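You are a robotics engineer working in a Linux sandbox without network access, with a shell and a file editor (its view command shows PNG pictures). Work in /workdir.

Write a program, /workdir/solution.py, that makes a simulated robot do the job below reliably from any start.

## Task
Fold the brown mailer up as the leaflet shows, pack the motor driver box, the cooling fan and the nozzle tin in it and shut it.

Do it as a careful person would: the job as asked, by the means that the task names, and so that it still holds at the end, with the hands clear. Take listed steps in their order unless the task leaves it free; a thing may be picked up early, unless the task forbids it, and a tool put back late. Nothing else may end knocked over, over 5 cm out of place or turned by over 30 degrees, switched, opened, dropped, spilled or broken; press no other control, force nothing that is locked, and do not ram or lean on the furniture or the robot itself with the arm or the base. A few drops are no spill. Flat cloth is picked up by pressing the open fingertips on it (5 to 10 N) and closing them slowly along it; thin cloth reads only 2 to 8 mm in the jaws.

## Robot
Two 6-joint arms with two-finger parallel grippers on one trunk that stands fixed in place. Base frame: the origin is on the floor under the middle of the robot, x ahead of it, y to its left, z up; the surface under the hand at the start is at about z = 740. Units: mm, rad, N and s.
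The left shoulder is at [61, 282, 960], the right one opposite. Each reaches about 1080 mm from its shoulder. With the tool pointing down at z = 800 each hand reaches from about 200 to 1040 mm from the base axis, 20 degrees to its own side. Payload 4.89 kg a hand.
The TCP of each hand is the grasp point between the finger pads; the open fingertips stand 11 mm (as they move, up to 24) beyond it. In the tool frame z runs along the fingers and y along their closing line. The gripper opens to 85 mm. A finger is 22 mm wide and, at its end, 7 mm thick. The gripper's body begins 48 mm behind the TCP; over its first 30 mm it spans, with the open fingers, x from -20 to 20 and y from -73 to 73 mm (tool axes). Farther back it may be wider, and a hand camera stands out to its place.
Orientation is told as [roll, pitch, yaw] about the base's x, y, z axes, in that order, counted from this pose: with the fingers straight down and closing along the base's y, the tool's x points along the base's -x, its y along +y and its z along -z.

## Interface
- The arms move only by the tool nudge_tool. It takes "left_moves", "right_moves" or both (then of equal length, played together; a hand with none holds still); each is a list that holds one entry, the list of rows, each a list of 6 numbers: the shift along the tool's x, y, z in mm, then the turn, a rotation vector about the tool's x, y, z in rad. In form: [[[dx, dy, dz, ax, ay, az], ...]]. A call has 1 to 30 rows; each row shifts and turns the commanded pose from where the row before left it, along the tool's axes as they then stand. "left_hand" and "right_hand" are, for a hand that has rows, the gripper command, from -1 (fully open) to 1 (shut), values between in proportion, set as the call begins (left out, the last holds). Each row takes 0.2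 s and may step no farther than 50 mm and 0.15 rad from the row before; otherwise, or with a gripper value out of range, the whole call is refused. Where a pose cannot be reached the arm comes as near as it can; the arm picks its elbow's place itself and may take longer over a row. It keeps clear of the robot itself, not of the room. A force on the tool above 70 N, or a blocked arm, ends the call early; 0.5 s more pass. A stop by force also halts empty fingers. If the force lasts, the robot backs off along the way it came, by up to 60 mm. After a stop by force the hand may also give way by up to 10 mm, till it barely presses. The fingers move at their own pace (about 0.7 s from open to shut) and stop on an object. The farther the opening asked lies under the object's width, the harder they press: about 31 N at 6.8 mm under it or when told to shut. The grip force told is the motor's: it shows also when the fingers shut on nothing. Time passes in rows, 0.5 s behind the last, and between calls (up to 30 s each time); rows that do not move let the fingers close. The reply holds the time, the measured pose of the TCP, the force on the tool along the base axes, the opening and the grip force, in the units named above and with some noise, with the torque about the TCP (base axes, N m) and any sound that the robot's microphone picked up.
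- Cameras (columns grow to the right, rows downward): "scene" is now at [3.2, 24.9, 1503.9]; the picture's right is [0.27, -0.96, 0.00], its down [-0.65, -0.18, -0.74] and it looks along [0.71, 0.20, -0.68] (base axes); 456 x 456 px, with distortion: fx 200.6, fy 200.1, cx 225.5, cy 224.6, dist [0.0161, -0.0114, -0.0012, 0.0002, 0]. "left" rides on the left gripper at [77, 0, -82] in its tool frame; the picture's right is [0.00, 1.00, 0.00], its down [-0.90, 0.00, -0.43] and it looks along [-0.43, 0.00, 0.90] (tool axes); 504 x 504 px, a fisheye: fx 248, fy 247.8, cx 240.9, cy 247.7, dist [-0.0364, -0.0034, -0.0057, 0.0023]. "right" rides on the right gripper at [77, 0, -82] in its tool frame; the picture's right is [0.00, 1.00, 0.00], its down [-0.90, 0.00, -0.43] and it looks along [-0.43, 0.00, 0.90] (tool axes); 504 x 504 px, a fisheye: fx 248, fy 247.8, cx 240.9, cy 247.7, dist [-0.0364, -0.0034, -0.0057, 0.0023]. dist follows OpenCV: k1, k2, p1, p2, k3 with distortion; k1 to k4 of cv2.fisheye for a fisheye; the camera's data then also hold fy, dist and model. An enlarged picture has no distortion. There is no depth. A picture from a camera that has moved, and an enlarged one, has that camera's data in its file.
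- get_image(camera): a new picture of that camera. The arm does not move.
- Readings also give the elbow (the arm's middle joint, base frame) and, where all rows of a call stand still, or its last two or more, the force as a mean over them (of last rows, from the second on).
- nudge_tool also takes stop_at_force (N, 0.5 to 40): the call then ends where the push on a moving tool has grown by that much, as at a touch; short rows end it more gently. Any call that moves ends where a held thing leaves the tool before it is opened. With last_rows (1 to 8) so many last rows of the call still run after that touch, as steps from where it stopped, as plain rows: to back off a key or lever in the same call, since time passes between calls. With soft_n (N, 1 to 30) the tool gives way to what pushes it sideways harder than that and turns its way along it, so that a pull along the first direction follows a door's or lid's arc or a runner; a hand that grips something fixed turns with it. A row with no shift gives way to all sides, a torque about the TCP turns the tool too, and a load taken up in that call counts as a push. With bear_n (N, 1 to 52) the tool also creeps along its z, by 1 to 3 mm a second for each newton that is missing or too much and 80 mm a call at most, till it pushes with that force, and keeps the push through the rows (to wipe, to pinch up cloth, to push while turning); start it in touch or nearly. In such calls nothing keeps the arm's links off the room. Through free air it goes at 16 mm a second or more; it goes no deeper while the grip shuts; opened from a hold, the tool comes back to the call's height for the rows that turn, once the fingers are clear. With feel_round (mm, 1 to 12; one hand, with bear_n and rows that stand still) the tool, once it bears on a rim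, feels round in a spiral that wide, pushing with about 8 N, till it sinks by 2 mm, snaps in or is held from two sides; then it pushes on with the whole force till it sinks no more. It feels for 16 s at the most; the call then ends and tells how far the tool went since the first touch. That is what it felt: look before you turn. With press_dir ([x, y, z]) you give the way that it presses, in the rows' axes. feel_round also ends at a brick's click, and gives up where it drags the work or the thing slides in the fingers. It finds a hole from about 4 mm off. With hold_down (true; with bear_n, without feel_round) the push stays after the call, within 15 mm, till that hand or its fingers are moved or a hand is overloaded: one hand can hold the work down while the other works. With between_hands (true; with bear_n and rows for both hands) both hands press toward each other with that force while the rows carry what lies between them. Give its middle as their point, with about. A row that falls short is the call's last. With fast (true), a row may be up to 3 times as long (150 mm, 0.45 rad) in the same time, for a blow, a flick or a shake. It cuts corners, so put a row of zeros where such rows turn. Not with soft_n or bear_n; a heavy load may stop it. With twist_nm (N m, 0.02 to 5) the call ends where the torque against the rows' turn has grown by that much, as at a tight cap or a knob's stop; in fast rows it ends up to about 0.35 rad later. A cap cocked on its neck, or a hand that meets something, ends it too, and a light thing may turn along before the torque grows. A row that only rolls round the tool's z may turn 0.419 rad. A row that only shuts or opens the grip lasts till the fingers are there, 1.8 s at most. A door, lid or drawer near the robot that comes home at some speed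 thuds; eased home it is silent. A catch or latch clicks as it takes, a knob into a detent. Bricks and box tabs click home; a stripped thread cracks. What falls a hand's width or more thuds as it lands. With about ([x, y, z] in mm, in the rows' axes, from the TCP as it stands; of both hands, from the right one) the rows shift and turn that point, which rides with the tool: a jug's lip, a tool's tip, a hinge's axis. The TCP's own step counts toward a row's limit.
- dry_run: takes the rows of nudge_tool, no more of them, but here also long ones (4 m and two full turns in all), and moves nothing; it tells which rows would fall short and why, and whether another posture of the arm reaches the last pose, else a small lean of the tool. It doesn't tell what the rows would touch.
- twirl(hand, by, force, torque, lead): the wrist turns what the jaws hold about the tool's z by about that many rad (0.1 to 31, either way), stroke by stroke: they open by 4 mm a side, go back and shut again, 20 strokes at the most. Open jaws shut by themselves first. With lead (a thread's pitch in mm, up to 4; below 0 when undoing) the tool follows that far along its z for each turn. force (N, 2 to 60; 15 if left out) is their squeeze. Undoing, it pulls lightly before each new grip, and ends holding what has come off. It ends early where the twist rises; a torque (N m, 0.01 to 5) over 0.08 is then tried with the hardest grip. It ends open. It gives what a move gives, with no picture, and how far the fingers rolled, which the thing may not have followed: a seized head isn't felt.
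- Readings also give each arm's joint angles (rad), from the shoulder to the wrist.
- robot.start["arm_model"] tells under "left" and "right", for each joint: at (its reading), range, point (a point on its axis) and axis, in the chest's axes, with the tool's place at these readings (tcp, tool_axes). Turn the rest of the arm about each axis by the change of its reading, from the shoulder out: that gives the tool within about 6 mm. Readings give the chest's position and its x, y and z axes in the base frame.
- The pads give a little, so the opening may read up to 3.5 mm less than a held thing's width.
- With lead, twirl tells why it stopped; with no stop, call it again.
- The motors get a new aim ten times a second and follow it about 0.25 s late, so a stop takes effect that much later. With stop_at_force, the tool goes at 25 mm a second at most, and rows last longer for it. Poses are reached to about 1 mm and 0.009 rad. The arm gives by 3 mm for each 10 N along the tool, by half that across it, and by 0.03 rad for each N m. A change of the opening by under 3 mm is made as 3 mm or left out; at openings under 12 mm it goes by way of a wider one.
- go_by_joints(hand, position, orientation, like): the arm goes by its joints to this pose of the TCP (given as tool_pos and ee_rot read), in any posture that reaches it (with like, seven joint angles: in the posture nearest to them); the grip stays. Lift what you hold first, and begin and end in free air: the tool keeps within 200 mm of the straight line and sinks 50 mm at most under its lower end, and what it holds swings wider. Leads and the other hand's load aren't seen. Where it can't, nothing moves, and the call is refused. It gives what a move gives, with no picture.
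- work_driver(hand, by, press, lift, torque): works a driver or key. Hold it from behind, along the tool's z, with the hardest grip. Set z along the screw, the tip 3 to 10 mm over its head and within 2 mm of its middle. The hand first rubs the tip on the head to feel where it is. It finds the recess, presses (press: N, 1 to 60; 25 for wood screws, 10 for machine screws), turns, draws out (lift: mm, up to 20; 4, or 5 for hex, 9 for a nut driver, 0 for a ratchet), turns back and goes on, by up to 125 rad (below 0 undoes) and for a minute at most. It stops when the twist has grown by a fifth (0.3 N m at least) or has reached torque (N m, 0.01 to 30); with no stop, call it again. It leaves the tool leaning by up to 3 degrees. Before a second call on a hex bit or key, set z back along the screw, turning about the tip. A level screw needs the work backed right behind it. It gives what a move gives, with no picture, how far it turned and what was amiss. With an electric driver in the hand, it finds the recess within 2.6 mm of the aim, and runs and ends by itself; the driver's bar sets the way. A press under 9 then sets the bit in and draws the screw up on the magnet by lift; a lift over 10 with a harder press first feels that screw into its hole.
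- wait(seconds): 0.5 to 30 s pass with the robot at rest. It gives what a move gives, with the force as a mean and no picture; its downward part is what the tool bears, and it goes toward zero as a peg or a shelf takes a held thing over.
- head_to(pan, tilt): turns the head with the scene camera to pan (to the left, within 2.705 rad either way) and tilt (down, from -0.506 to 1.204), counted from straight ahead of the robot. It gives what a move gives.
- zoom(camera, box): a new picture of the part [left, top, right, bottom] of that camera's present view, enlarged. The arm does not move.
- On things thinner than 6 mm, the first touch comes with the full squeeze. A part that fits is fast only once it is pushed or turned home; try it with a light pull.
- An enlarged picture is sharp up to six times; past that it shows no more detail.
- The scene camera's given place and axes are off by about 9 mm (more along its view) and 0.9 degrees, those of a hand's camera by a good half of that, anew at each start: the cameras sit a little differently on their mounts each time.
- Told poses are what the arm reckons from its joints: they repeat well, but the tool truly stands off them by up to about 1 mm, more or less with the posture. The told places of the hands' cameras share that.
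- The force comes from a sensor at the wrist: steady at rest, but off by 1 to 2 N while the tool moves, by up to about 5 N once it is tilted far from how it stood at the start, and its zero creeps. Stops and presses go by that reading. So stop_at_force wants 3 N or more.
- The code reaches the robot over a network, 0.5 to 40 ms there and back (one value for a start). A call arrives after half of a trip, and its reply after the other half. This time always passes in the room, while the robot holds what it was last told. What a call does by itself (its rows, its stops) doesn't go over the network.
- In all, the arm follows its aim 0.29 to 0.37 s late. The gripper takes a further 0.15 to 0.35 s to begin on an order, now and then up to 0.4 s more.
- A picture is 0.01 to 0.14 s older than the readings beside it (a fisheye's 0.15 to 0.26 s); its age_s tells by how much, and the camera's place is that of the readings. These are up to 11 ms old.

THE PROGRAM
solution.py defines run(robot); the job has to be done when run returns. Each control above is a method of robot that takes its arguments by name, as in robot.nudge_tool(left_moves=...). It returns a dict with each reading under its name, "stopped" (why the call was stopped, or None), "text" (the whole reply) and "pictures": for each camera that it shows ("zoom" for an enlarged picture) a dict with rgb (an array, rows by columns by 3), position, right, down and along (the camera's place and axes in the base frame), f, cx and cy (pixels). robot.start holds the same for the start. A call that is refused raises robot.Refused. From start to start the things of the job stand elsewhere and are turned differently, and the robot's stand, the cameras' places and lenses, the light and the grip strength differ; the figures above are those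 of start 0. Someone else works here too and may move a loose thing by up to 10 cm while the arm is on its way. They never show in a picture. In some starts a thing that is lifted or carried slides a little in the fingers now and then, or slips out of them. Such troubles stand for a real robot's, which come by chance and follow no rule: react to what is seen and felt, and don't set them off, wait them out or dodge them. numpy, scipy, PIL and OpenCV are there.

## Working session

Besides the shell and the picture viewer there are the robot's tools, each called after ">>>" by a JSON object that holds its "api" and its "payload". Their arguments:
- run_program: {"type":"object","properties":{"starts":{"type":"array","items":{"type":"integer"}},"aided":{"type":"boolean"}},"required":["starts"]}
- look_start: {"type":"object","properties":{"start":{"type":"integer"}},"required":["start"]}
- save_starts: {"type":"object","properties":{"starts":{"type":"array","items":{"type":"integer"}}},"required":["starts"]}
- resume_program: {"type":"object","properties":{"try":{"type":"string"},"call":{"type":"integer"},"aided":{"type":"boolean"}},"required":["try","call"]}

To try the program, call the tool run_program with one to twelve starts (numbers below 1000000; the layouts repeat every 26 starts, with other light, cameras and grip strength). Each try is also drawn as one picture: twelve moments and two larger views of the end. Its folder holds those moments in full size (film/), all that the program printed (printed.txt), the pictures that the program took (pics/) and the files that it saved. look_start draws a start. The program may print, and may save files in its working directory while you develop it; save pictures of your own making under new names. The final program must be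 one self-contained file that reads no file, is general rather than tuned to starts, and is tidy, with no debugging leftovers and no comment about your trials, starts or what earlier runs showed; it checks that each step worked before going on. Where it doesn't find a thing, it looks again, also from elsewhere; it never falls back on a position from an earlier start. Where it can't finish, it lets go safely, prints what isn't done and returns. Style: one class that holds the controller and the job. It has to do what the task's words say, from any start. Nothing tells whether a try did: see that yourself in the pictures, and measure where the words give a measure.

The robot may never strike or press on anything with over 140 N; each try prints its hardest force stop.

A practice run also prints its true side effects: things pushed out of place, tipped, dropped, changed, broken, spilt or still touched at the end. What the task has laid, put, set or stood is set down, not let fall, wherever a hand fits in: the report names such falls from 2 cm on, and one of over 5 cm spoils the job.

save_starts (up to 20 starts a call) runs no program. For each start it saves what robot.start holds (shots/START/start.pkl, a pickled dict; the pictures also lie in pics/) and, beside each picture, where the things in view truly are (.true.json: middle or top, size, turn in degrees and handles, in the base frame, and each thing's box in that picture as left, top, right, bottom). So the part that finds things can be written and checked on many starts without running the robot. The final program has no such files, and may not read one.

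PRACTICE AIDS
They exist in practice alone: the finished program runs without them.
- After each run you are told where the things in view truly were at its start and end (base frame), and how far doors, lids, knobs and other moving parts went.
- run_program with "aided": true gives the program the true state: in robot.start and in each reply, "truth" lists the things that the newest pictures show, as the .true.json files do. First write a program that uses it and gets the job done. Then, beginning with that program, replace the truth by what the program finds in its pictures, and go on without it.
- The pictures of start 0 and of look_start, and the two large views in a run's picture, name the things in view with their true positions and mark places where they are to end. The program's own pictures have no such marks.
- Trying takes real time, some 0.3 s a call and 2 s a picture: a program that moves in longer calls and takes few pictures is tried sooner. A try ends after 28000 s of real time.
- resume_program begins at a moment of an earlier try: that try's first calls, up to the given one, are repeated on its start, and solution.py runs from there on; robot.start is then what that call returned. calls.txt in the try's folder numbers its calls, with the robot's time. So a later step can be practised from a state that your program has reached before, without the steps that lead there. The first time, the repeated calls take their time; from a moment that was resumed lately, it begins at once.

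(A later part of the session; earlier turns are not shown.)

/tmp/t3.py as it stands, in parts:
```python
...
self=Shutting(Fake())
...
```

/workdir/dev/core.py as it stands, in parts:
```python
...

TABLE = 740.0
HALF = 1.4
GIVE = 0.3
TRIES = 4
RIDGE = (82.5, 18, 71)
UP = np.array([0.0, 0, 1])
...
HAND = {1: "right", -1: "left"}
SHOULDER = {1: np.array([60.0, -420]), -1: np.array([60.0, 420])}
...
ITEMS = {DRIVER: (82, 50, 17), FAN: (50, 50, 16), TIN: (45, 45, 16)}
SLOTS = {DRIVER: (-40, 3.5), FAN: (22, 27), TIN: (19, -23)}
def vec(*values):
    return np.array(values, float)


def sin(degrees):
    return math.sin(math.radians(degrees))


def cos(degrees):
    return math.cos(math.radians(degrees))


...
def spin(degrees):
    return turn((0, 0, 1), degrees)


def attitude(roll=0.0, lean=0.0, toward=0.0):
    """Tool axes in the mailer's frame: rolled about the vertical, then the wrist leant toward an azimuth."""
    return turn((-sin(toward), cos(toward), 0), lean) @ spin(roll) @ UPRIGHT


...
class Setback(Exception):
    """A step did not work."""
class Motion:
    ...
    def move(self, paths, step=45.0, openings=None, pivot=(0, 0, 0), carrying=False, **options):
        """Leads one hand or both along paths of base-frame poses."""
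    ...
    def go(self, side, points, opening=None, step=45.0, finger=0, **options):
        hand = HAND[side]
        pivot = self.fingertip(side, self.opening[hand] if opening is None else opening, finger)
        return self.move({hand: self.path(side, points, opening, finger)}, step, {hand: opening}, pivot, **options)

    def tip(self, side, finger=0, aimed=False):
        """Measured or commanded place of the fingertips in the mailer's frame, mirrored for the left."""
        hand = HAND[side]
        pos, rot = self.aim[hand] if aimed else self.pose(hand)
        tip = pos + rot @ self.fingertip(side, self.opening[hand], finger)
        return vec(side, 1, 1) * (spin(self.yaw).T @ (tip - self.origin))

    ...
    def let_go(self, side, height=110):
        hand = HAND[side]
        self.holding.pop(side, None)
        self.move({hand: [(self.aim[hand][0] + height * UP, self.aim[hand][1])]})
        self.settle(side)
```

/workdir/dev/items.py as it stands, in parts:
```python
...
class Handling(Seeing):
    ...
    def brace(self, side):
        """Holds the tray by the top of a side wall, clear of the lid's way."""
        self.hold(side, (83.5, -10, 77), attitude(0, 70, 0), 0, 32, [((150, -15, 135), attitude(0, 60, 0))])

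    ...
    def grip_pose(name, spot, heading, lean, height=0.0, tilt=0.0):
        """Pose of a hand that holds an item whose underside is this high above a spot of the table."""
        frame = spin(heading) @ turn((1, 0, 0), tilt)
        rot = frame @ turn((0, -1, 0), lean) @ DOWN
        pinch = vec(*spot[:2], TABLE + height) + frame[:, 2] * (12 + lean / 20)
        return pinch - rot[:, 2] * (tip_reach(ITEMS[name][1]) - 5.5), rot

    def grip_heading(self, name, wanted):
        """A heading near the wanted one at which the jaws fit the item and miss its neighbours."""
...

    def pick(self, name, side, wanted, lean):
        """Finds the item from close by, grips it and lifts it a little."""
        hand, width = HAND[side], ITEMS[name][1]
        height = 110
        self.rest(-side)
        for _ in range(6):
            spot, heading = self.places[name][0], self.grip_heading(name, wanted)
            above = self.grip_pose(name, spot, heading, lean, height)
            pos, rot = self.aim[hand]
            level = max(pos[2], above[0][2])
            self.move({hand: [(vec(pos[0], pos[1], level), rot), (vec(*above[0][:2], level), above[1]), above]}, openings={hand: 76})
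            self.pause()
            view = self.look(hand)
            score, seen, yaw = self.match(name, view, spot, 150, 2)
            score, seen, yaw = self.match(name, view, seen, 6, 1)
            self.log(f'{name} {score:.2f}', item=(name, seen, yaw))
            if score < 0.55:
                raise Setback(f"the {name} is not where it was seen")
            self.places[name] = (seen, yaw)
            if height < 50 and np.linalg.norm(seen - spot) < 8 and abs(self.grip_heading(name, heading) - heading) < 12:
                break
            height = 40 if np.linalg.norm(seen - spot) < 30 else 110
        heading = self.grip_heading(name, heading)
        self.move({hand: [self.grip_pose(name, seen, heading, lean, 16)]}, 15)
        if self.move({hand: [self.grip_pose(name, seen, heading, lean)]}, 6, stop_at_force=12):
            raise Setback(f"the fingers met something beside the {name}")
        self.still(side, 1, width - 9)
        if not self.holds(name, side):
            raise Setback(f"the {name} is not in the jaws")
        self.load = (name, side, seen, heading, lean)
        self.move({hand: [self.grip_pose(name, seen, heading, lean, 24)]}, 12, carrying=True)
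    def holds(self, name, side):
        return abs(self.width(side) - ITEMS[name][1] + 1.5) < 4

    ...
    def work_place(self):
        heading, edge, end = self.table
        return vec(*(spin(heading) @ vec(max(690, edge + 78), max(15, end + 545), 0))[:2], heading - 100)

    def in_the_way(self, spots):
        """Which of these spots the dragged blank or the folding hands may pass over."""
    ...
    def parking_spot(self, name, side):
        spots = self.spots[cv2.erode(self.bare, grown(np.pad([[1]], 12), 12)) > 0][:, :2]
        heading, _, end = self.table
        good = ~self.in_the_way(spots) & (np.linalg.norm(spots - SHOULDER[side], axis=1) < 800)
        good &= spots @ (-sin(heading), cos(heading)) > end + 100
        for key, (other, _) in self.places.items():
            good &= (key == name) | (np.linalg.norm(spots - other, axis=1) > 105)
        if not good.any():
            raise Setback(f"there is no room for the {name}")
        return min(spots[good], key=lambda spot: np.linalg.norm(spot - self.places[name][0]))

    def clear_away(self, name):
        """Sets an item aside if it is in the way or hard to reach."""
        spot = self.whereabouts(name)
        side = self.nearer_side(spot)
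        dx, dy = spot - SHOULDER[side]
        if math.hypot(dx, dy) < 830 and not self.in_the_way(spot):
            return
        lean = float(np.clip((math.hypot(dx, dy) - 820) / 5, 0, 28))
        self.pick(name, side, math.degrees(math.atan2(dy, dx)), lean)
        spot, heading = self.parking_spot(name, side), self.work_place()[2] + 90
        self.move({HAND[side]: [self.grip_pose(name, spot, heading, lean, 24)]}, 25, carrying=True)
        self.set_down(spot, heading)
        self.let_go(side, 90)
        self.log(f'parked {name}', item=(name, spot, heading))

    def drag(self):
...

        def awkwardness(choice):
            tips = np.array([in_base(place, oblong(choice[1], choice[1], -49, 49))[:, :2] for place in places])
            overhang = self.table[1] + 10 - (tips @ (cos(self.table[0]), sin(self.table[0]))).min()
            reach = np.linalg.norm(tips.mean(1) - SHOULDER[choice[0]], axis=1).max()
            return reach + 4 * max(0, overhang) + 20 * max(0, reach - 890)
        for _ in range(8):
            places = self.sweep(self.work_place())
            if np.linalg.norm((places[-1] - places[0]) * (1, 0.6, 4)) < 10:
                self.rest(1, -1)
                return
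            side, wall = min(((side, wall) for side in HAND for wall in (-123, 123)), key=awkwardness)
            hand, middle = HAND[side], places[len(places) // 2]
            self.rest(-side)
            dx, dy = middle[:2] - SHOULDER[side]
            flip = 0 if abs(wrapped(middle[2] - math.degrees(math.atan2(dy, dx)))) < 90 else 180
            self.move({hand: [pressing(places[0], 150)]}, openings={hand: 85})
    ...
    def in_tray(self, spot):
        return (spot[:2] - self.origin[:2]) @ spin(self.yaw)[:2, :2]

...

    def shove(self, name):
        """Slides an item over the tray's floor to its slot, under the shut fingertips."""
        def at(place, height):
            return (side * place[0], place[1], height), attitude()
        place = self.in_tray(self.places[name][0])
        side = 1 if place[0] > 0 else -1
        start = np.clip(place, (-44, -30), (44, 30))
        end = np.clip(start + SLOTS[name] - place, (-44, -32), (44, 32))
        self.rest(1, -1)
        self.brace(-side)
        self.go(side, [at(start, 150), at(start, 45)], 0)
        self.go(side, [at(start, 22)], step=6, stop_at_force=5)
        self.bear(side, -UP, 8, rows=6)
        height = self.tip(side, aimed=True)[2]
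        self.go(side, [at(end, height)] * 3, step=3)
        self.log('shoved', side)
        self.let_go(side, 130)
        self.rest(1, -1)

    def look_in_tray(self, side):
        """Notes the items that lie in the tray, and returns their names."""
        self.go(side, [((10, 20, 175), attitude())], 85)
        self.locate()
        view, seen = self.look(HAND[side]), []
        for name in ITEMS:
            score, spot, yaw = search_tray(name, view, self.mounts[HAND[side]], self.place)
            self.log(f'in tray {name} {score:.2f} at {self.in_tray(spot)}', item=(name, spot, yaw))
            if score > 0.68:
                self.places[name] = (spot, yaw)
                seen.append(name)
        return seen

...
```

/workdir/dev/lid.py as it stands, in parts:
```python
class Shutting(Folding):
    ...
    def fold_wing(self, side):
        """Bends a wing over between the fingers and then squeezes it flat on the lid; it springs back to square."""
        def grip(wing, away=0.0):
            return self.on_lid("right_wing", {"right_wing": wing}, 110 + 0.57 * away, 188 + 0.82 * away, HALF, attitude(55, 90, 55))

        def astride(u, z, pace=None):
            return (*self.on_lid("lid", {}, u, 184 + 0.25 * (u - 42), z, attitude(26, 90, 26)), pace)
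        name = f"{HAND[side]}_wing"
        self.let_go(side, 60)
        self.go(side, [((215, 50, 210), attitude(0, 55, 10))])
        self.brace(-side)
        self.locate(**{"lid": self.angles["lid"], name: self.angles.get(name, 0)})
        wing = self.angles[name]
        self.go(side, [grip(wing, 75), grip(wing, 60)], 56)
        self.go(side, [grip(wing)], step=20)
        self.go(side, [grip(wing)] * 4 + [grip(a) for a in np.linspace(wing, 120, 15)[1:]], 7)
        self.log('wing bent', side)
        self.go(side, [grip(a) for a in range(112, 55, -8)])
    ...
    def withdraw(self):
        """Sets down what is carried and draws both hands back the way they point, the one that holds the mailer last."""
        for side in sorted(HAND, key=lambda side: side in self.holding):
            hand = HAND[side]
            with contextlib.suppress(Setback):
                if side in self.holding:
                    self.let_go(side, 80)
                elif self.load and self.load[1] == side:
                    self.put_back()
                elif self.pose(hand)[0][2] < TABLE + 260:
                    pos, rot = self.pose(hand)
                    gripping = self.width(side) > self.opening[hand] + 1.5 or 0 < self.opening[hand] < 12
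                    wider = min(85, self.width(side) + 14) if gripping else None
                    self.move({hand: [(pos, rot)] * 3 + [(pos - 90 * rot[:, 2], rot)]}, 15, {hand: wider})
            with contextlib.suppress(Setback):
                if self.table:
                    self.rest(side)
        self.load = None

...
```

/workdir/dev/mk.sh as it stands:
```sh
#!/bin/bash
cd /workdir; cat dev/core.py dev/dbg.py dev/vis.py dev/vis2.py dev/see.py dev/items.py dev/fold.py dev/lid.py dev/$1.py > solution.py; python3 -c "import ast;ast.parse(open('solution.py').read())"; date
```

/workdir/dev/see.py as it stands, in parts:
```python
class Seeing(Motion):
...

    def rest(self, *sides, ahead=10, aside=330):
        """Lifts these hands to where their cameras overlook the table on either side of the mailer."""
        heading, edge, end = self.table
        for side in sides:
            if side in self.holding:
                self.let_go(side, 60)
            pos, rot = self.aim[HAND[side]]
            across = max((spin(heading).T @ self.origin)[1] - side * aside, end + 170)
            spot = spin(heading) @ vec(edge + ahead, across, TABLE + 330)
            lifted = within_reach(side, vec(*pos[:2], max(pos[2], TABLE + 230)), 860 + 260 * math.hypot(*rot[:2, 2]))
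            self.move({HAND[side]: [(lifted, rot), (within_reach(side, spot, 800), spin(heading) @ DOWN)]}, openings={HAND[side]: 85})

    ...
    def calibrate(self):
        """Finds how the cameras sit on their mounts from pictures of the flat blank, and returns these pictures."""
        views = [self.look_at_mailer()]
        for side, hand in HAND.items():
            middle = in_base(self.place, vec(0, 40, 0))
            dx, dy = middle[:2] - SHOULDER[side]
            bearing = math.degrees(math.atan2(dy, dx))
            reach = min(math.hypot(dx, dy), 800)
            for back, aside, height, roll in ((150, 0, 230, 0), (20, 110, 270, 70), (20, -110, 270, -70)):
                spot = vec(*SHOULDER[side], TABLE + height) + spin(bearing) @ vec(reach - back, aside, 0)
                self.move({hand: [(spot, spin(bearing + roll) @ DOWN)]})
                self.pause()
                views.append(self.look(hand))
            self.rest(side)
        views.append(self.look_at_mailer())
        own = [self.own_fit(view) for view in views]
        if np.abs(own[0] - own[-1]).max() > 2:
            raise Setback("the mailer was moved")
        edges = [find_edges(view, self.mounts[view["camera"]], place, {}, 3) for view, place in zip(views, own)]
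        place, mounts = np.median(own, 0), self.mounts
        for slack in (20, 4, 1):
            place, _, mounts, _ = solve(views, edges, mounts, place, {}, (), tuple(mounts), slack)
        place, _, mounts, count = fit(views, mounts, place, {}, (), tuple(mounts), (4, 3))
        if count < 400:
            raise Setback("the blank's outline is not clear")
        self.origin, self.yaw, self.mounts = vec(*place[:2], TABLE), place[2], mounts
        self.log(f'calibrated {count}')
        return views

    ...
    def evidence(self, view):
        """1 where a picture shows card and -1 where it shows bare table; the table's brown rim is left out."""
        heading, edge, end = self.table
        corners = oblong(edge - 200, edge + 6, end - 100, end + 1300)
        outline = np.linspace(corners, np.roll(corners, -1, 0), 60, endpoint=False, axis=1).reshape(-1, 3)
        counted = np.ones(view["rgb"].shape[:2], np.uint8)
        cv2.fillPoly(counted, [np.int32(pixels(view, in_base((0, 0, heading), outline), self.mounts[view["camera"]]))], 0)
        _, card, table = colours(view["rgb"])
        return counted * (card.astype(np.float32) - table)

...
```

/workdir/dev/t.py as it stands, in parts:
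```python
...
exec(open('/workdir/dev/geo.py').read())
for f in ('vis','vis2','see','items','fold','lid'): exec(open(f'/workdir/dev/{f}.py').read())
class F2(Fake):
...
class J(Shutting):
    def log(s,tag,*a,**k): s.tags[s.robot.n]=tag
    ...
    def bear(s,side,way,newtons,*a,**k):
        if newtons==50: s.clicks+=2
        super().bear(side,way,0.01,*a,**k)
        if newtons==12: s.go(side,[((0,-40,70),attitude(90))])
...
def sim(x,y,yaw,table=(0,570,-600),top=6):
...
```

View /tmp/m.png

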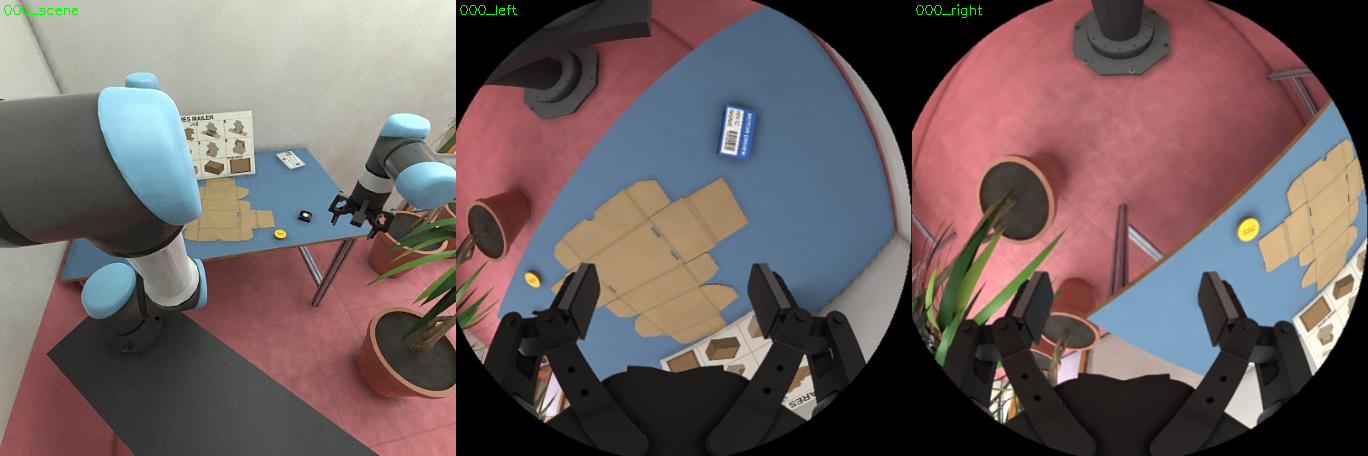

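```bash
cd /workdir && cat > /tmp/s13.py <<'E'
import io,contextlib
T=(45,565,-680)
def one(dd,da,yaw,ls=None):
    x,y=(spin(45)@vec(565+dd,-680+da,0))[:2]
    if ls: J.lid_side=lambda s:ls
    with contextlib.redirect_stdout(io.StringIO()): j=sim(x,y,yaw,T)
    nxt=lambda n:next((j.tags[k] for k in sorted(j.tags) if k>=n),'')
    f=lambda D,n:[(f'{k[1]}{nxt(k[0])[:8]}',round(v) if np.isscalar(v) else v[0]) for k,v in sorted(D.items(),key=lambda t:t[1])[:n]]
    print((dd,da,yaw),(round(x),round(y)),'el',f(j.robot.el,4),'pl',f(j.robot.pl,3),'wall',f(j.robot.wl,1)[0][1],flush=True)
for da in DA:
    for yaw in (-75,-85,-95,-105,-115): one(80,da,yaw,-1)
E
(python3 dev/t.py "DA=(340,500); $(cat /tmp/s13.py)" > /tmp/a.txt 2>&1 &  python3 dev/t.py "DA=(420,580); $(cat /tmp/s13.py)" > /tmp/b.txt 2>&1; wait); cat /tmp/a.txt /tmp/b.txt | tr -d "'" | sort | cut -c1-220
```

```text
(80, 340, -105) (697, 216) el [(lpinched, 0), (lpinched, 0), (lpinched, 0), (lcarried, 0)] pl [(rback ear, -74), (rback ear, -45), (rheld, -28)] wall 201
(80, 340, -115) (697, 216) el [(lpinched, 0), (lpinched, 0), (lpinched, 0), (lcarried, 0)] pl [(rback ear, -32), (rback ear, -12), (rwing ben, 21)] wall 201
(80, 340, -75) (697, 216) el [(rback ear, 0), (rback ear, 0), (rwing ben, 25), (rside pin, 29)] pl [(rheld, -117), (rheld, -114), (rwing 140, -100)] wall 201
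(80, 340, -85) (697, 216) el [(lpinched, 0), (lheld, 18), (lheld, 21), (lpinched, 22)] pl [(rback ear, -110), (rheld, -93), (rheld, -88)] wall 201
(80, 340, -95) (697, 216) el [(lpinched, 0), (lpinched, 0), (lpinched, 0), (lcarried, 0)] pl [(rback ear, -109), (rback ear, -58), (rheld, -51)] wall 201
(80, 420, -105) (640, 272) el [(lpinched, 0), (lpinched, 0), (lpinched, 0), (lcarried, 0)] pl [(rback ear, -9), (rback ear, 20), (rheld, 33)] wall 209
(80, 420, -115) (640, 272) el [(lpinched, 0), (lpinched, 0), (lpinched, 0), (lcarried, 0)] pl [(rback ear, 30), (rback ear, 52), (rwing ben, 81)] wall 209
(80, 420, -75) (640, 272) el [(rback ear, 0), (rback ear, 16), (rside pin, 31), (rrolled, 31)] pl [(rheld, -49), (rheld, -48), (rback ear, -47)] wall 207
(80, 420, -85) (640, 272) el [(lpinched, 22), (rrolled, 37), (rside pin, 37), (rheld, 38)] pl [(rback ear, -40), (rheld, -27), (rheld, -23)] wall 207
(80, 420, -95) (640, 272) el [(lpinched, 0), (lpressed, 0), (lheld, 0), (llid bent, 0)] pl [(rback ear, -40), (rheld, -13), (rwing ben, -11)] wall 208
(80, 500, -105) (583, 329) el [(lpinched, 0), (lpinched, 0), (lpinched, 0), (lcarried, 0)] pl [(rback ear, 55), (rback ear, 87), (rheld, 93)] wall 218
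(80, 500, -115) (583, 329) el [(lpinched, 0), (lpinched, 0), (lpinched, 0), (lcarried, 0)] pl [(rback ear, 93), (rback ear, 116), (rheld, 135)] wall 219
(80, 500, -75) (583, 329) el [(rback ear, 25), (rside pin, 29), (rrolled, 29), (rside pin, 30)] pl [(rheld, 21), (rheld, 21), (rback ear, 22)] wall 199
(80, 500, -85) (583, 329) el [(llid bent, 0), (lheld, 0), (rrolled, 35), (rside pin, 35)] pl [(rheld, 11), (rback ear, 30), (rheld, 40)] wall 201
(80, 500, -95) (583, 329) el [(llid bent, 0), (llid bent, 0), (lheld, 0), (lheld, 0)] pl [(rback ear, 29), (rheld, 50), (rwing ben, 52)] wall 216
(80, 580, -105) (527, 385) el [(rheld, 0), (llid bent, 0), (llid bent, 0), (lheld, 0)] pl [(rback ear, 118), (rheld, 155), (rwing ben, 156)] wall 177
(80, 580, -115) (527, 385) el [(rheld, 0), (rheld, 0), (rheld, 0), (rheld, 0)] pl [(rback ear, 156), (rback ear, 182), (rheld, 197)] wall 215
(80, 580, -75) (527, 385) el [(ledge, 0), (ledge, 0), (ledge, 0), (llid bent, 0)] pl [(rheld, 89), (rheld, 90), (rback ear, 91)] wall 144
(80, 580, -85) (527, 385) el [(llid bent, 0), (llid bent, 0), (lheld, 0), (lheld, 0)] pl [(rheld, 76), (rwing ben, 80), (rback ear, 97)] wall 141
(80, 580, -95) (527, 385) el [(llid bent, 0), (llid bent, 0), (lheld, 0), (lheld, 0)] pl [(rback ear, 97), (rheld, 112), (rwing ben, 115)] wall 152
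```

```bash
cd /workdir && sed -i '/^for da in DA/,$d' /tmp/s13.py && sed -i "s/,'wall',f(j.robot.wl,1)\[0\]\[1\]/,'wall',f(j.robot.wl,1)[0][1],[w[5:52] for w in j.robot.warn if 'bad0' in w][:3]/" /tmp/s13.py && (python3 dev/t.py "$(cat /tmp/s13.py)
for da in (490,520,550):
    for yaw in (-72,-77,-82): one(80,da,yaw,-1)" > /tmp/a.txt 2>&1 &  python3 dev/t.py "$(cat /tmp/s13.py)
for da in (490,520,550):
    for yaw in (-72,-77,-82): one(95,da,yaw,-1)" > /tmp/b.txt 2>&1; wait); cat /tmp/a.txt /tmp/b.txt | tr -d "'" | cut -c1-330
```

```text
(80, 490, -72) (590, 322) el [(rback ear, 0), (llid bent, 0), (rback ear, 16), (rside pin, 27)] pl [(rback ear, 10), (rheld, 12), (rheld, 13)] wall 208 [call 89 left bad0 jump0.34 low1000000000 sinw2 , call 91 left bad0 jump0.34 low1000000000 sinw2 , call 133 left bad0 jump0.29 low1000000000 sinw2]
(80, 490, -77) (590, 322) el [(rback ear, 31), (rrolled, 31), (rside pin, 31), (rside pin, 32)] pl [(rheld, 12), (rheld, 13), (rheld, 16)] wall 205 [call 50 right bad0 jump0.31 low123 sinw2 0.64 q, call 89 left bad0 jump0.34 low1000000000 sinw2 , call 91 left bad0 jump0.33 low1000000000 sinw2 ]
(80, 490, -82) (590, 322) el [(rrolled, 34), (rside pin, 34), (rside pin, 35), (r28, 36)] pl [(rheld, 20), (rheld, 23), (rback ear, 24)] wall 206 [call 89 left bad0 jump0.30 low1000000000 sinw2 , call 91 left bad0 jump0.30 low1000000000 sinw2 , call 131 left bad0 jump0.38 low183 sinw2 0.22 q]
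(80, 520, -72) (569, 343) el [(ledge, 0), (ledge, 0), (ledge, 0), (rback ear, 12)] pl [(rback ear, 36), (rheld, 39), (rheld, 39)] wall 188 [call 50 right bad0 jump0.44 low123 sinw2 0.64 q, call 131 left bad0 jump0.32 low275 sinw2 0.30 q, call 132 left bad0 jump0.12 low1000000000 sinw2]
(80, 520, -77) (569, 343) el [(ledge, 0), (llid bent, 0), (rrolled, 29), (rside pin, 29)] pl [(rheld, 38), (rheld, 39), (rheld, 42)] wall 184 [call 91 left bad0 jump0.36 low1000000000 sinw2 , call 131 left bad0 jump0.38 low264 sinw2 0.22 q, call 133 left bad0 jump0.24 low1000000000 sinw2]
(80, 520, -82) (569, 343) el [(llid bent, 0), (lheld, 0), (lheld, 0), (rrolled, 32)] pl [(rheld, 44), (rheld, 46), (rback ear, 49)] wall 184 [call 91 left bad0 jump0.30 low1000000000 sinw2 , call 131 left bad0 jump0.46 low235 sinw2 0.15 q, call 137 right bad0 jump0.30 low214 sinw2 0.46 ]
(80, 550, -72) (548, 364) el [(ledge, 0), (ledge, 0), (ledge, 0), (llid bent, 0)] pl [(rback ear, 62), (rheld, 65), (rheld, 65)] wall 168 [call 50 right bad0 jump0.39 low123 sinw2 0.64 q, call 131 left bad0 jump0.39 low285 sinw2 0.21 q, call 135 left bad0 jump0.30 low1000000000 sinw2]
(80, 550, -77) (548, 364) el [(ledge, 0), (ledge, 0), (ledge, 0), (llid bent, 0)] pl [(rheld, 64), (rheld, 65), (rback ear, 67)] wall 163 [call 131 left bad0 jump0.47 low275 sinw2 0.15 q, call 137 right bad0 jump0.31 low222 sinw2 0.44 , call 182 right bad0 jump0.37 low210 sinw2 0.43 ]
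(80, 550, -82) (548, 364) el [(llid bent, 0), (lheld, 0), (lheld, 0), (rrolled, 30)] pl [(rheld, 42), (rheld, 70), (rback ear, 74)] wall 162 [call 131 left bad0 jump0.46 low264 sinw2 0.10 q, call 182 right bad0 jump0.34 low199 sinw2 0.49 ]
(95, 490, -72) (601, 332) el [(rback ear, 0), (rback ear, 0), (rside pin, 16), (rrolled, 17)] pl [(rback ear, 14), (rheld, 17), (rheld, 18)] wall 206 [call 89 left bad0 jump0.32 low1000000000 sinw2 , call 91 left bad0 jump0.32 low1000000000 sinw2 , call 132 left bad0 jump0.04 low1000000000 sinw2]
(95, 490, -77) (601, 332) el [(rback ear, 21), (rrolled, 22), (rside pin, 22), (rside pin, 23)] pl [(rback ear, 15), (rheld, 17), (rheld, 18)] wall 204 [call 50 right bad0 jump0.36 low123 sinw2 0.64 q, call 89 left bad0 jump0.31 low1000000000 sinw2 , call 91 left bad0 jump0.31 low1000000000 sinw2 ]
(95, 490, -82) (601, 332) el [(rrolled, 25), (rside pin, 26), (rside pin, 27), (r28, 28)] pl [(rheld, 20), (rheld, 21), (rback ear, 23)] wall 205 [call 131 left bad0 jump0.38 low183 sinw2 0.21 q, call 132 left bad0 jump0.23 low188 sinw2 0.08 q, call 133 left bad0 jump0.15 low1000000000 sinw2]
(95, 520, -72) (580, 354) el [(rback ear, 0), (rback ear, 0), (ledge, 0), (rrolled, 13)] pl [(rback ear, 37), (rheld, 44), (rheld, 44)] wall 186 [call 91 left bad0 jump0.38 low1000000000 sinw2 , call 131 left bad0 jump0.32 low264 sinw2 0.29 q, call 132 left bad0 jump0.10 low1000000000 sinw2]
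(95, 520, -77) (580, 354) el [(rrolled, 19), (rside pin, 19), (rside pin, 21), (r28, 22)] pl [(rback ear, 41), (rheld, 43), (rheld, 44)] wall 183 [call 50 right bad0 jump0.32 low123 sinw2 0.64 q, call 89 left bad0 jump0.34 low1000000000 sinw2 , call 91 left bad0 jump0.34 low1000000000 sinw2 ]
(95, 520, -82) (580, 354) el [(llid bent, 0), (lheld, 0), (rrolled, 23), (rside pin, 24)] pl [(rheld, 46), (rheld, 47), (rback ear, 48)] wall 183 [call 131 left bad0 jump0.46 low218 sinw2 0.15 q, call 135 left bad0 jump0.22 low1000000000 sinw2, call 182 right bad0 jump0.34 low202 sinw2 0.47 ]
(95, 550, -72) (559, 375) el [(rback ear, 0), (ledge, 0), (ledge, 0), (ledge, 0)] pl [(rback ear, 62), (rheld, 70), (rheld, 70)] wall 166 [call 106 right bad0 jump0.35 low195 sinw2 0.74 , call 131 left bad0 jump0.39 low285 sinw2 0.22 q, call 133 left bad0 jump0.24 low1000000000 sinw2]
(95, 550, -77) (559, 375) el [(ledge, 0), (llid bent, 0), (lheld, 0), (lheld, 0)] pl [(rback ear, 66), (rheld, 69), (rheld, 70)] wall 161 [call 91 left bad0 jump0.33 low1000000000 sinw2 , call 131 left bad0 jump0.46 low275 sinw2 0.15 q, call 137 right bad0 jump0.30 low222 sinw2 0.44 ]
(95, 550, -82) (559, 375) el [(llid bent, 0), (lheld, 0), (lheld, 0), (rrolled, 20)] pl [(rheld, 46), (rheld, 73), (rback ear, 74)] wall 161 [call 131 left bad0 jump0.45 low250 sinw2 0.10 q, call 182 right bad0 jump0.33 low199 sinw2 0.49 ]
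```

```bash
cd /workdir && python3 dev/t.py "$(cat /tmp/s13.py)
J.lid_side=lambda s:-1
for dd,da,yaw in ((85,495,-79),(80,520,-77)):
    x,y=(spin(45)@vec(565+dd,-680+da,0))[:2]
    j=sim(x,y,yaw,T,top=8)
    nxt=lambda n:next((j.tags[k] for k in sorted(j.tags) if k>=n),'')
    for w in j.robot.warn: print(w[5:].replace('1000000000','-'),nxt(int(w.split()[2])))
" | tr -d "'" | cut -c1-250
```

```text
(np.float64(590.4341622907672), np.float64(328.80465325174464), -79) [(r64:rolled, 29), (r101:side pinched, 29), (r66:side pinched, 30), (r74:28, 31), (r67:side pinched, 32), (r75:28, 34), (r68:side pinched, 35), (r50:back ear, 35)] 7 [call 89 left b
   plant [(137:held, (-237, 54, 1069)), (152:held, (-242, 57, 993)), (50:back ear, (-122, 22, 973)), (155:held, (-246, 62, 991)), (150:wing 140, (-246, 75, 985)), (62:curled, (-286, 87, 930)), (63:curl rest, (-280, 91, 909)), (122:held, (-256, 91, 10
   wall [(83:front ear, (201, 1)), (183:, (215, 0)), (2:held, (219, 0)), (91:edge, (230, 1)), (121:held, (234, 0)), (89:edge, (235, 1)), (84:front ear, (241, 1)), (92:edge, (243, 1)), (98:curled, (243, 1)), (30:held, (247, 0)), (99:curl rest, (247, 1
call 89 left bad0 jump0.32 low- sinw2 0.73 q [-42.  25.   0. 160. 200.  47. -70.] edge
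call 91 left bad0 jump0.32 low- sinw2 0.73 q [-54.  11.   0. 140. 130.  49. -71.] edge
call 131 left bad0 jump0.35 low201 sinw2 0.25 q [ -37.   51.    0.  123.  246.   14. -102.] lid bent
call 132 left bad0 jump0.16 low- sinw2 0.10 q [ -48.   51.    0.  150.  237.    6. -138.] lid bent
call 133 left bad0 jump0.29 low- sinw2 0.16 q [ -38.   18.    0.  139.  175.   23. -132.] held
call 137 right bad0 jump0.32 low222 sinw2 0.43 q [ 16.  45.   0.  66. 105.  35.   2.] held
call 182 right bad0 jump0.34 low215 sinw2 0.41 q [ 24.  45.   0.  38.  83.  90. -21.] 
(np.float64(569.2209588551707), np.float64(342.9467888754756), -77) [(l89:edge, 0), (l132:lid bent, 0), (r64:rolled, 29), (r101:side pinched, 29), (r66:side pinched, 30), (r74:28, 31), (r67:side pinched, 32), (r50:back ear, 34)] 8 [call 89 left bad1 
   plant [(137:held, (-227, 69, 1071)), (152:held, (-233, 72, 995)), (155:held, (-237, 77, 992)), (50:back ear, (-111, 41, 973)), (150:wing 140, (-237, 90, 987)), (62:curled, (-277, 100, 931)), (63:curl rest, (-271, 105, 910)), (122:held, (-245, 104,
   wall [(83:front ear, (184, 1)), (91:edge, (213, 1)), (183:, (215, 0)), (98:curled, (216, 1)), (89:edge, (217, 1)), (2:held, (219, 0)), (99:curl rest, (220, 1)), (84:front ear, (224, 1)), (92:edge, (225, 1)), (100:rolled, (227, 1)), (138:held, (230
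call 89 left bad1 jump0.37 low- sinw2 0.72 q [-47.  25.   0. 164. 200.  46. -75.] edge
call 91 left bad0 jump0.36 low- sinw2 0.72 q [-59.   8.   0. 143. 127.  50. -74.] edge
call 131 left bad0 jump0.38 low264 sinw2 0.22 q [ -41.   51.    0.  128.  248.   13. -105.] lid bent
call 132 left bad1 jump0.38 low- sinw2 0.08 q [ -53.   36.    0.  159.  192.    5. -175.] lid bent
call 133 left bad0 jump0.24 low- sinw2 0.14 q [ -42.   15.    0.  143.  171.   22. -137.] held
call 135 left bad0 jump0.26 low- sinw2 0.37 q [ -53.   -2.    0.  143.  127.   22. -166.] held
call 137 right bad0 jump0.32 low222 sinw2 0.43 q [ 18.  46.   0.  65. 104.  35.   1.] held
call 182 right bad0 jump0.36 low216 sinw2 0.41 q [ 25.  45.   0.  38.  83.  90. -20.] 
```

```bash
cd /workdir && python3 - <<'E'
def sub(f,a,b):
    s=open(f'dev/{f}.py').read(); assert s.count(a)==1,(f,a,s.count(a)); open(f'dev/{f}.py','w').write(s.replace(a,b))
sub('core','RIDGE = (82.5, 18, 71)','RIDGE = (85, 18, 71)')
sub('core','TABLE = 740.0\n','TABLE = 740.0\nTABLE_WIDTH = 1200\nWRIST = 242\n')
sub('see','''    def rest(self, *sides, ahead=10, aside=330):
        """Lifts these hands to where their cameras overlook the table on either side of the mailer."""
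        heading, edge, end = self.table
''','''    def inboard(self, spot):
        """The shift that brings a wrist far enough from the table's ends for the forearm to miss what stands there."""
        heading, _, end = self.table
        across = vec(-sin(heading), cos(heading), 0)[:len(spot)]
        return across * (np.clip(spot @ across, end + 170, end + TABLE_WIDTH - 180) - spot @ across)

    def rest(self, *sides, ahead=10, aside=330):
        """Lifts these hands to where their cameras overlook the table on either side of the mailer."""
        heading, edge, _ = self.table
''')
sub('see','''            across = max((spin(heading).T @ self.origin)[1] - side * aside, end + 170)
            spot = spin(heading) @ vec(edge + ahead, across, TABLE + 330)
''','''            spot = spin(heading) @ vec(edge + ahead, (self.origin @ spin(heading))[1] - side * aside, TABLE + 330)
            spot += self.inboard(spot)
''')
sub('see','end - 100, end + 1300)','end - 100, end + TABLE_WIDTH + 100)')
sub('items','''        return vec(*(spin(heading) @ vec(max(690, edge + 78), max(15, end + 545), 0))[:2], heading - 100)''',
'''        depth, across = max(690 * cos(heading), edge + 80), np.clip(end + 570, -10, 85) - 250 * sin(heading)
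        return vec(*(spin(heading) @ vec(depth, across, 0))[:2], 0.47 * heading - 100)''')
sub('items','''        heading, _, end = self.table
        good = ~self.in_the_way(spots) & (np.linalg.norm(spots - SHOULDER[side], axis=1) < 800)
        good &= spots @ (-sin(heading), cos(heading)) > end + 100
''','''        reach = np.linalg.norm(spots - SHOULDER[side], axis=1)
        good = ~self.in_the_way(spots) & (reach > 330) & (reach < 800)
''')
sub('items','''        return min(spots[good], key=lambda spot: np.linalg.norm(spot - self.places[name][0]))''',
'''        now = self.places[name][0]
        return min(spots[good], key=lambda spot: np.linalg.norm(spot - now) + 20 * np.linalg.norm(self.inboard(spot)))''')
sub('items','(1, 0.6, 4)) < 10','(1, 0.9, 4)) < 10')
sub('items','return abs(self.width(side) - ITEMS[name][1] + 1.5) < 4','return abs(self.width(side) - ITEMS[name][1]) < 5.5')
sub('items','''    def pick(self, name, side, wanted, lean):
        """Finds the item from close by, grips it and lifts it a little."""
        hand, width = HAND[side], ITEMS[name][1]
        height = 110
        self.rest(-side)
        for _ in range(6):
            spot, heading = self.places[name][0], self.grip_heading(name, wanted)
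            above = self.grip_pose(name, spot, heading, lean, height)
''','''    def slide(self, name, side, start, end, lean=0):
        """Drags an item under the shut fingertips, between two places in the mailer's frame."""
        def at(place, height):
            return (side * place[0], place[1], height), attitude(0, lean, math.degrees(math.atan2(dv, side * du)))
        (du, dv), top = end - start, ITEMS[name][2]
        self.go(side, [at(start, 150), at(start, top + 28)], 0)
        self.go(side, [at(start, top + 5)], step=6, stop_at_force=5)
        self.bear(side, -UP, 8, rows=6)
        self.go(side, [at(end, self.tip(side, aimed=True)[2])] * 3, step=3 + math.hypot(du, dv) / 20)
        self.log('shoved', side)
        self.let_go(side, 130)

    def cramped(self, spot):
        """The shift by which an item has to leave the tray's side or the table's end for a hand to fit round it."""
        u, v = self.in_tray(spot)
        if self.locked and abs(u) < 175 and abs(v) < 150:
            return spin(self.yaw)[:2, 0] * (math.copysign(190, u) - u)
        return self.inboard(spot)

    def pick(self, name, side, wanted, lean):
        """Finds the item from close by, grips it and lifts it a little."""
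        hand, width = HAND[side], ITEMS[name][1]
        height = 110
        self.rest(-side)
        for _ in range(8):
            spot, heading = self.places[name][0], self.grip_heading(name, wanted)
            above = self.grip_pose(name, spot + self.cramped(spot), heading, lean, height)
''')
sub('items','''            if height < 50 and np.linalg.norm(seen - spot) < 8 and abs(self.grip_heading(name, heading) - heading) < 12:
                break
            height = 40 if np.linalg.norm(seen - spot) < 30 else 110
''','''            shift, change = self.cramped(seen), np.linalg.norm(seen - spot)
            if change < 30 and np.linalg.norm(shift) > 12:
                self.slide(name, side, self.in_tray(seen), self.in_tray(seen + 1.3 * shift), 20)
                self.places[name], height = (seen + shift, yaw), 110
            elif height < 50 and change < 8 and abs(self.grip_heading(name, heading) - heading) < 12:
                break
            else:
                height = 40 if change < 30 else 110
        else:
            raise Setback(f"the {name} does not lie still")
''')
s=open('dev/items.py').read()
a=s.index('    def shove(self'); b=s.index('    def look_in_tray')
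s=s[:a]+'''    def shove(self, name):
        """Slides an item over the tray's floor to its slot."""
        place = self.in_tray(self.places[name][0])
        side = 1 if place[0] > 0 else -1
        start = np.clip(place, (-44, -30), (44, 30))
        self.rest(1, -1)
        self.brace(-side)
        self.slide(name, side, start, np.clip(start + SLOTS[name] - place, (-44, -32), (44, 32)))
        self.rest(1, -1)

'''+s[b:]
open('dev/items.py','w').write(s)
sub('lid','((215, 50, 210), attitude(0, 55, 10))','((200, 50, 215), attitude(0, 45, 10))')
sub('lid','''                    self.move({hand: [(pos, rot)] * 3 + [(pos - 90 * rot[:, 2], rot)]}, 15, {hand: wider})
''','''                    back, wrist = -90 * rot[:, 2], pos - WRIST * rot[:, 2]
                    back += self.inboard(wrist + back) - self.inboard(wrist) if self.table else 0
                    self.move({hand: [(pos, rot)] * 3 + [(pos + back, rot)]}, 15, {hand: wider})
''')
E
python3 dev/t.py "
for T in ((0,625,-610),(0,570,-565),(0,575,-515),(0,570,-460),(0,625,-465),(45,565,-680)):
    j=make(700,0,-100,T); p=j.work_place().round(); j.origin[:2]=p[:2]; j.yaw=p[2]; print(T,j.lid_side()); sim(*p.tolist(),T,top=3)
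" | tr -d "'" | cut -c1-200
```

```text
(0, 625, -610) 1
(705.0, -10.0, -100.0) [(l84:back ear, 31), (r14:pinched, 36), (l162:tuck 113, 37)] 2 [call 84 left bad0 jump0.35 low123 sinw2 , call 129 right bad0 jump0.21 low91 sinw2]
   plant [(144:held, (-62, 86, 1027)), (147:held, (-69, 89, 1024)), (21:pressed, (-1, 93, 1032)), (60:curled, (-198, 116, 1099)), (26:held, (-18, 100, 1069)), (142:wing 140, (-75, 101, 1019))]
   wall [(96:curled, (84, 1)), (97:curl rest, (89, 1)), (161:tuck 113, (92, 1)), (162:tuck 113, (95, 1)), (81:front ear, (98, 1)), (98:rolled, (99, 1))]
(0, 570, -565) 1
(690.0, 5.0, -100.0) [(l84:back ear, 39), (l162:tuck 113, 43), (r14:pinched, 43)] 2 [call 84 left bad0 jump0.30 low123 sinw2 , call 129 right bad0 jump0.21 low91 sinw2]
   plant [(144:held, (-20, 53, 1023)), (147:held, (-27, 56, 1020)), (60:curled, (-73, 64, 951)), (142:wing 140, (-33, 68, 1015)), (21:pressed, (-22, 69, 1098)), (61:curl rest, (-70, 70, 936))]
   wall [(96:curled, (117, 1)), (97:curl rest, (122, 1)), (161:tuck 113, (124, 1)), (162:tuck 113, (127, 1)), (98:rolled, (131, 1)), (81:front ear, (132, 1))]
(0, 575, -515) 1
(690.0, 55.0, -100.0) [(l84:back ear, 39), (l162:tuck 113, 42), (r26:held, 43)] 2 [call 129 right bad0 jump0.20 low91 sinw2, call 175 right bad0 jump0.32 low236 sinw]
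   plant [(144:held, (-16, 44, 1006)), (147:held, (-22, 47, 1003)), (21:pressed, (0, 47, 1099)), (26:held, (-5, 53, 1089)), (60:curled, (-68, 54, 935)), (142:wing 140, (-28, 58, 997))]
   wall [(96:curled, (124, 1)), (97:curl rest, (129, 1)), (161:tuck 113, (130, 1)), (162:tuck 113, (133, 1)), (98:rolled, (138, 1)), (159:wing 140, (141, 1))]
(0, 570, -460) 1
(690.0, 85.0, -100.0) [(l84:back ear, 39), (r12:peeled, 41), (l162:tuck 113, 41)] 2 [call 129 right bad0 jump0.20 low91 sinw2, call 175 right bad0 jump0.32 low214 sinw]
   plant [(21:pressed, (-17, 13, 1091)), (144:held, (-4, 13, 996)), (147:held, (-10, 16, 994)), (26:held, (1, 17, 1086)), (60:curled, (-55, 23, 928)), (14:pinched, (-12, 27, 1062))]
   wall [(96:curled, (153, 1)), (97:curl rest, (158, 1)), (161:tuck 113, (159, 1)), (162:tuck 113, (162, 1)), (98:rolled, (167, 1)), (159:wing 140, (169, 1))]
(0, 625, -465) 1
(705.0, 85.0, -100.0) [(l84:back ear, 32), (r12:peeled, 35), (r26:held, 35)] 3 [call 84 left bad0 jump0.34 low123 sinw2 , call 129 right bad0 jump0.21 low91 sinw2]
   plant [(21:pressed, (-5, 14, 1071)), (144:held, (-43, 18, 996)), (60:curled, (-182, 33, 1094)), (147:held, (-49, 21, 993)), (26:held, (-12, 20, 1061)), (33:edge, (-19, 27, 1076))]
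   wall [(96:curled, (148, 1)), (97:curl rest, (152, 1)), (161:tuck 113, (153, 1)), (162:tuck 113, (157, 1)), (98:rolled, (161, 1)), (159:wing 140, (164, 1))]
(45, 565, -680) -1
(588.0, 324.0, -79.0) [(r64:rolled, 32), (r101:side pinched, 33), (r66:side pinched, 33)] 7 [call 89 left bad0 jump0.32 low1000000000, call 91 left bad0 jump0.32 low1000000000]
   plant [(152:held, (-248, 56, 994)), (155:held, (-252, 61, 992)), (50:back ear, (-127, 21, 973)), (150:wing 140, (-252, 75, 986)), (137:held, (-225, 74, 1096)), (62:curled, (-292, 86, 927))]
   wall [(83:front ear, (203, 1)), (183:, (213, 0)), (2:held, (219, 0)), (91:edge, (232, 1)), (121:held, (234, 0)), (89:edge, (236, 1))]
```

```bash
cd /workdir && python3 - <<'E'
def sub(f,a,b):
    s=open(f'dev/{f}.py').read(); assert s.count(a)==1,(f,a,s.count(a)); open(f'dev/{f}.py','w').write(s.replace(a,b))
sub('items','if math.hypot(dx, dy) < 830 and not self.in_the_way(spot):','if math.hypot(dx, dy) < 830 and (self.locked or not self.in_the_way(spot)):')
sub('items','820) / 5, 0, 28))','820) / 5, 0, 36))')
sub('items','''            self.rest(side)
            side = self.nearer_side''','''            self.rest(side)
            self.clear_away(name)
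            side = self.nearer_side''')
E
dev/mk.sh e18
```

```text
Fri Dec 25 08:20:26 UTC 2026
```

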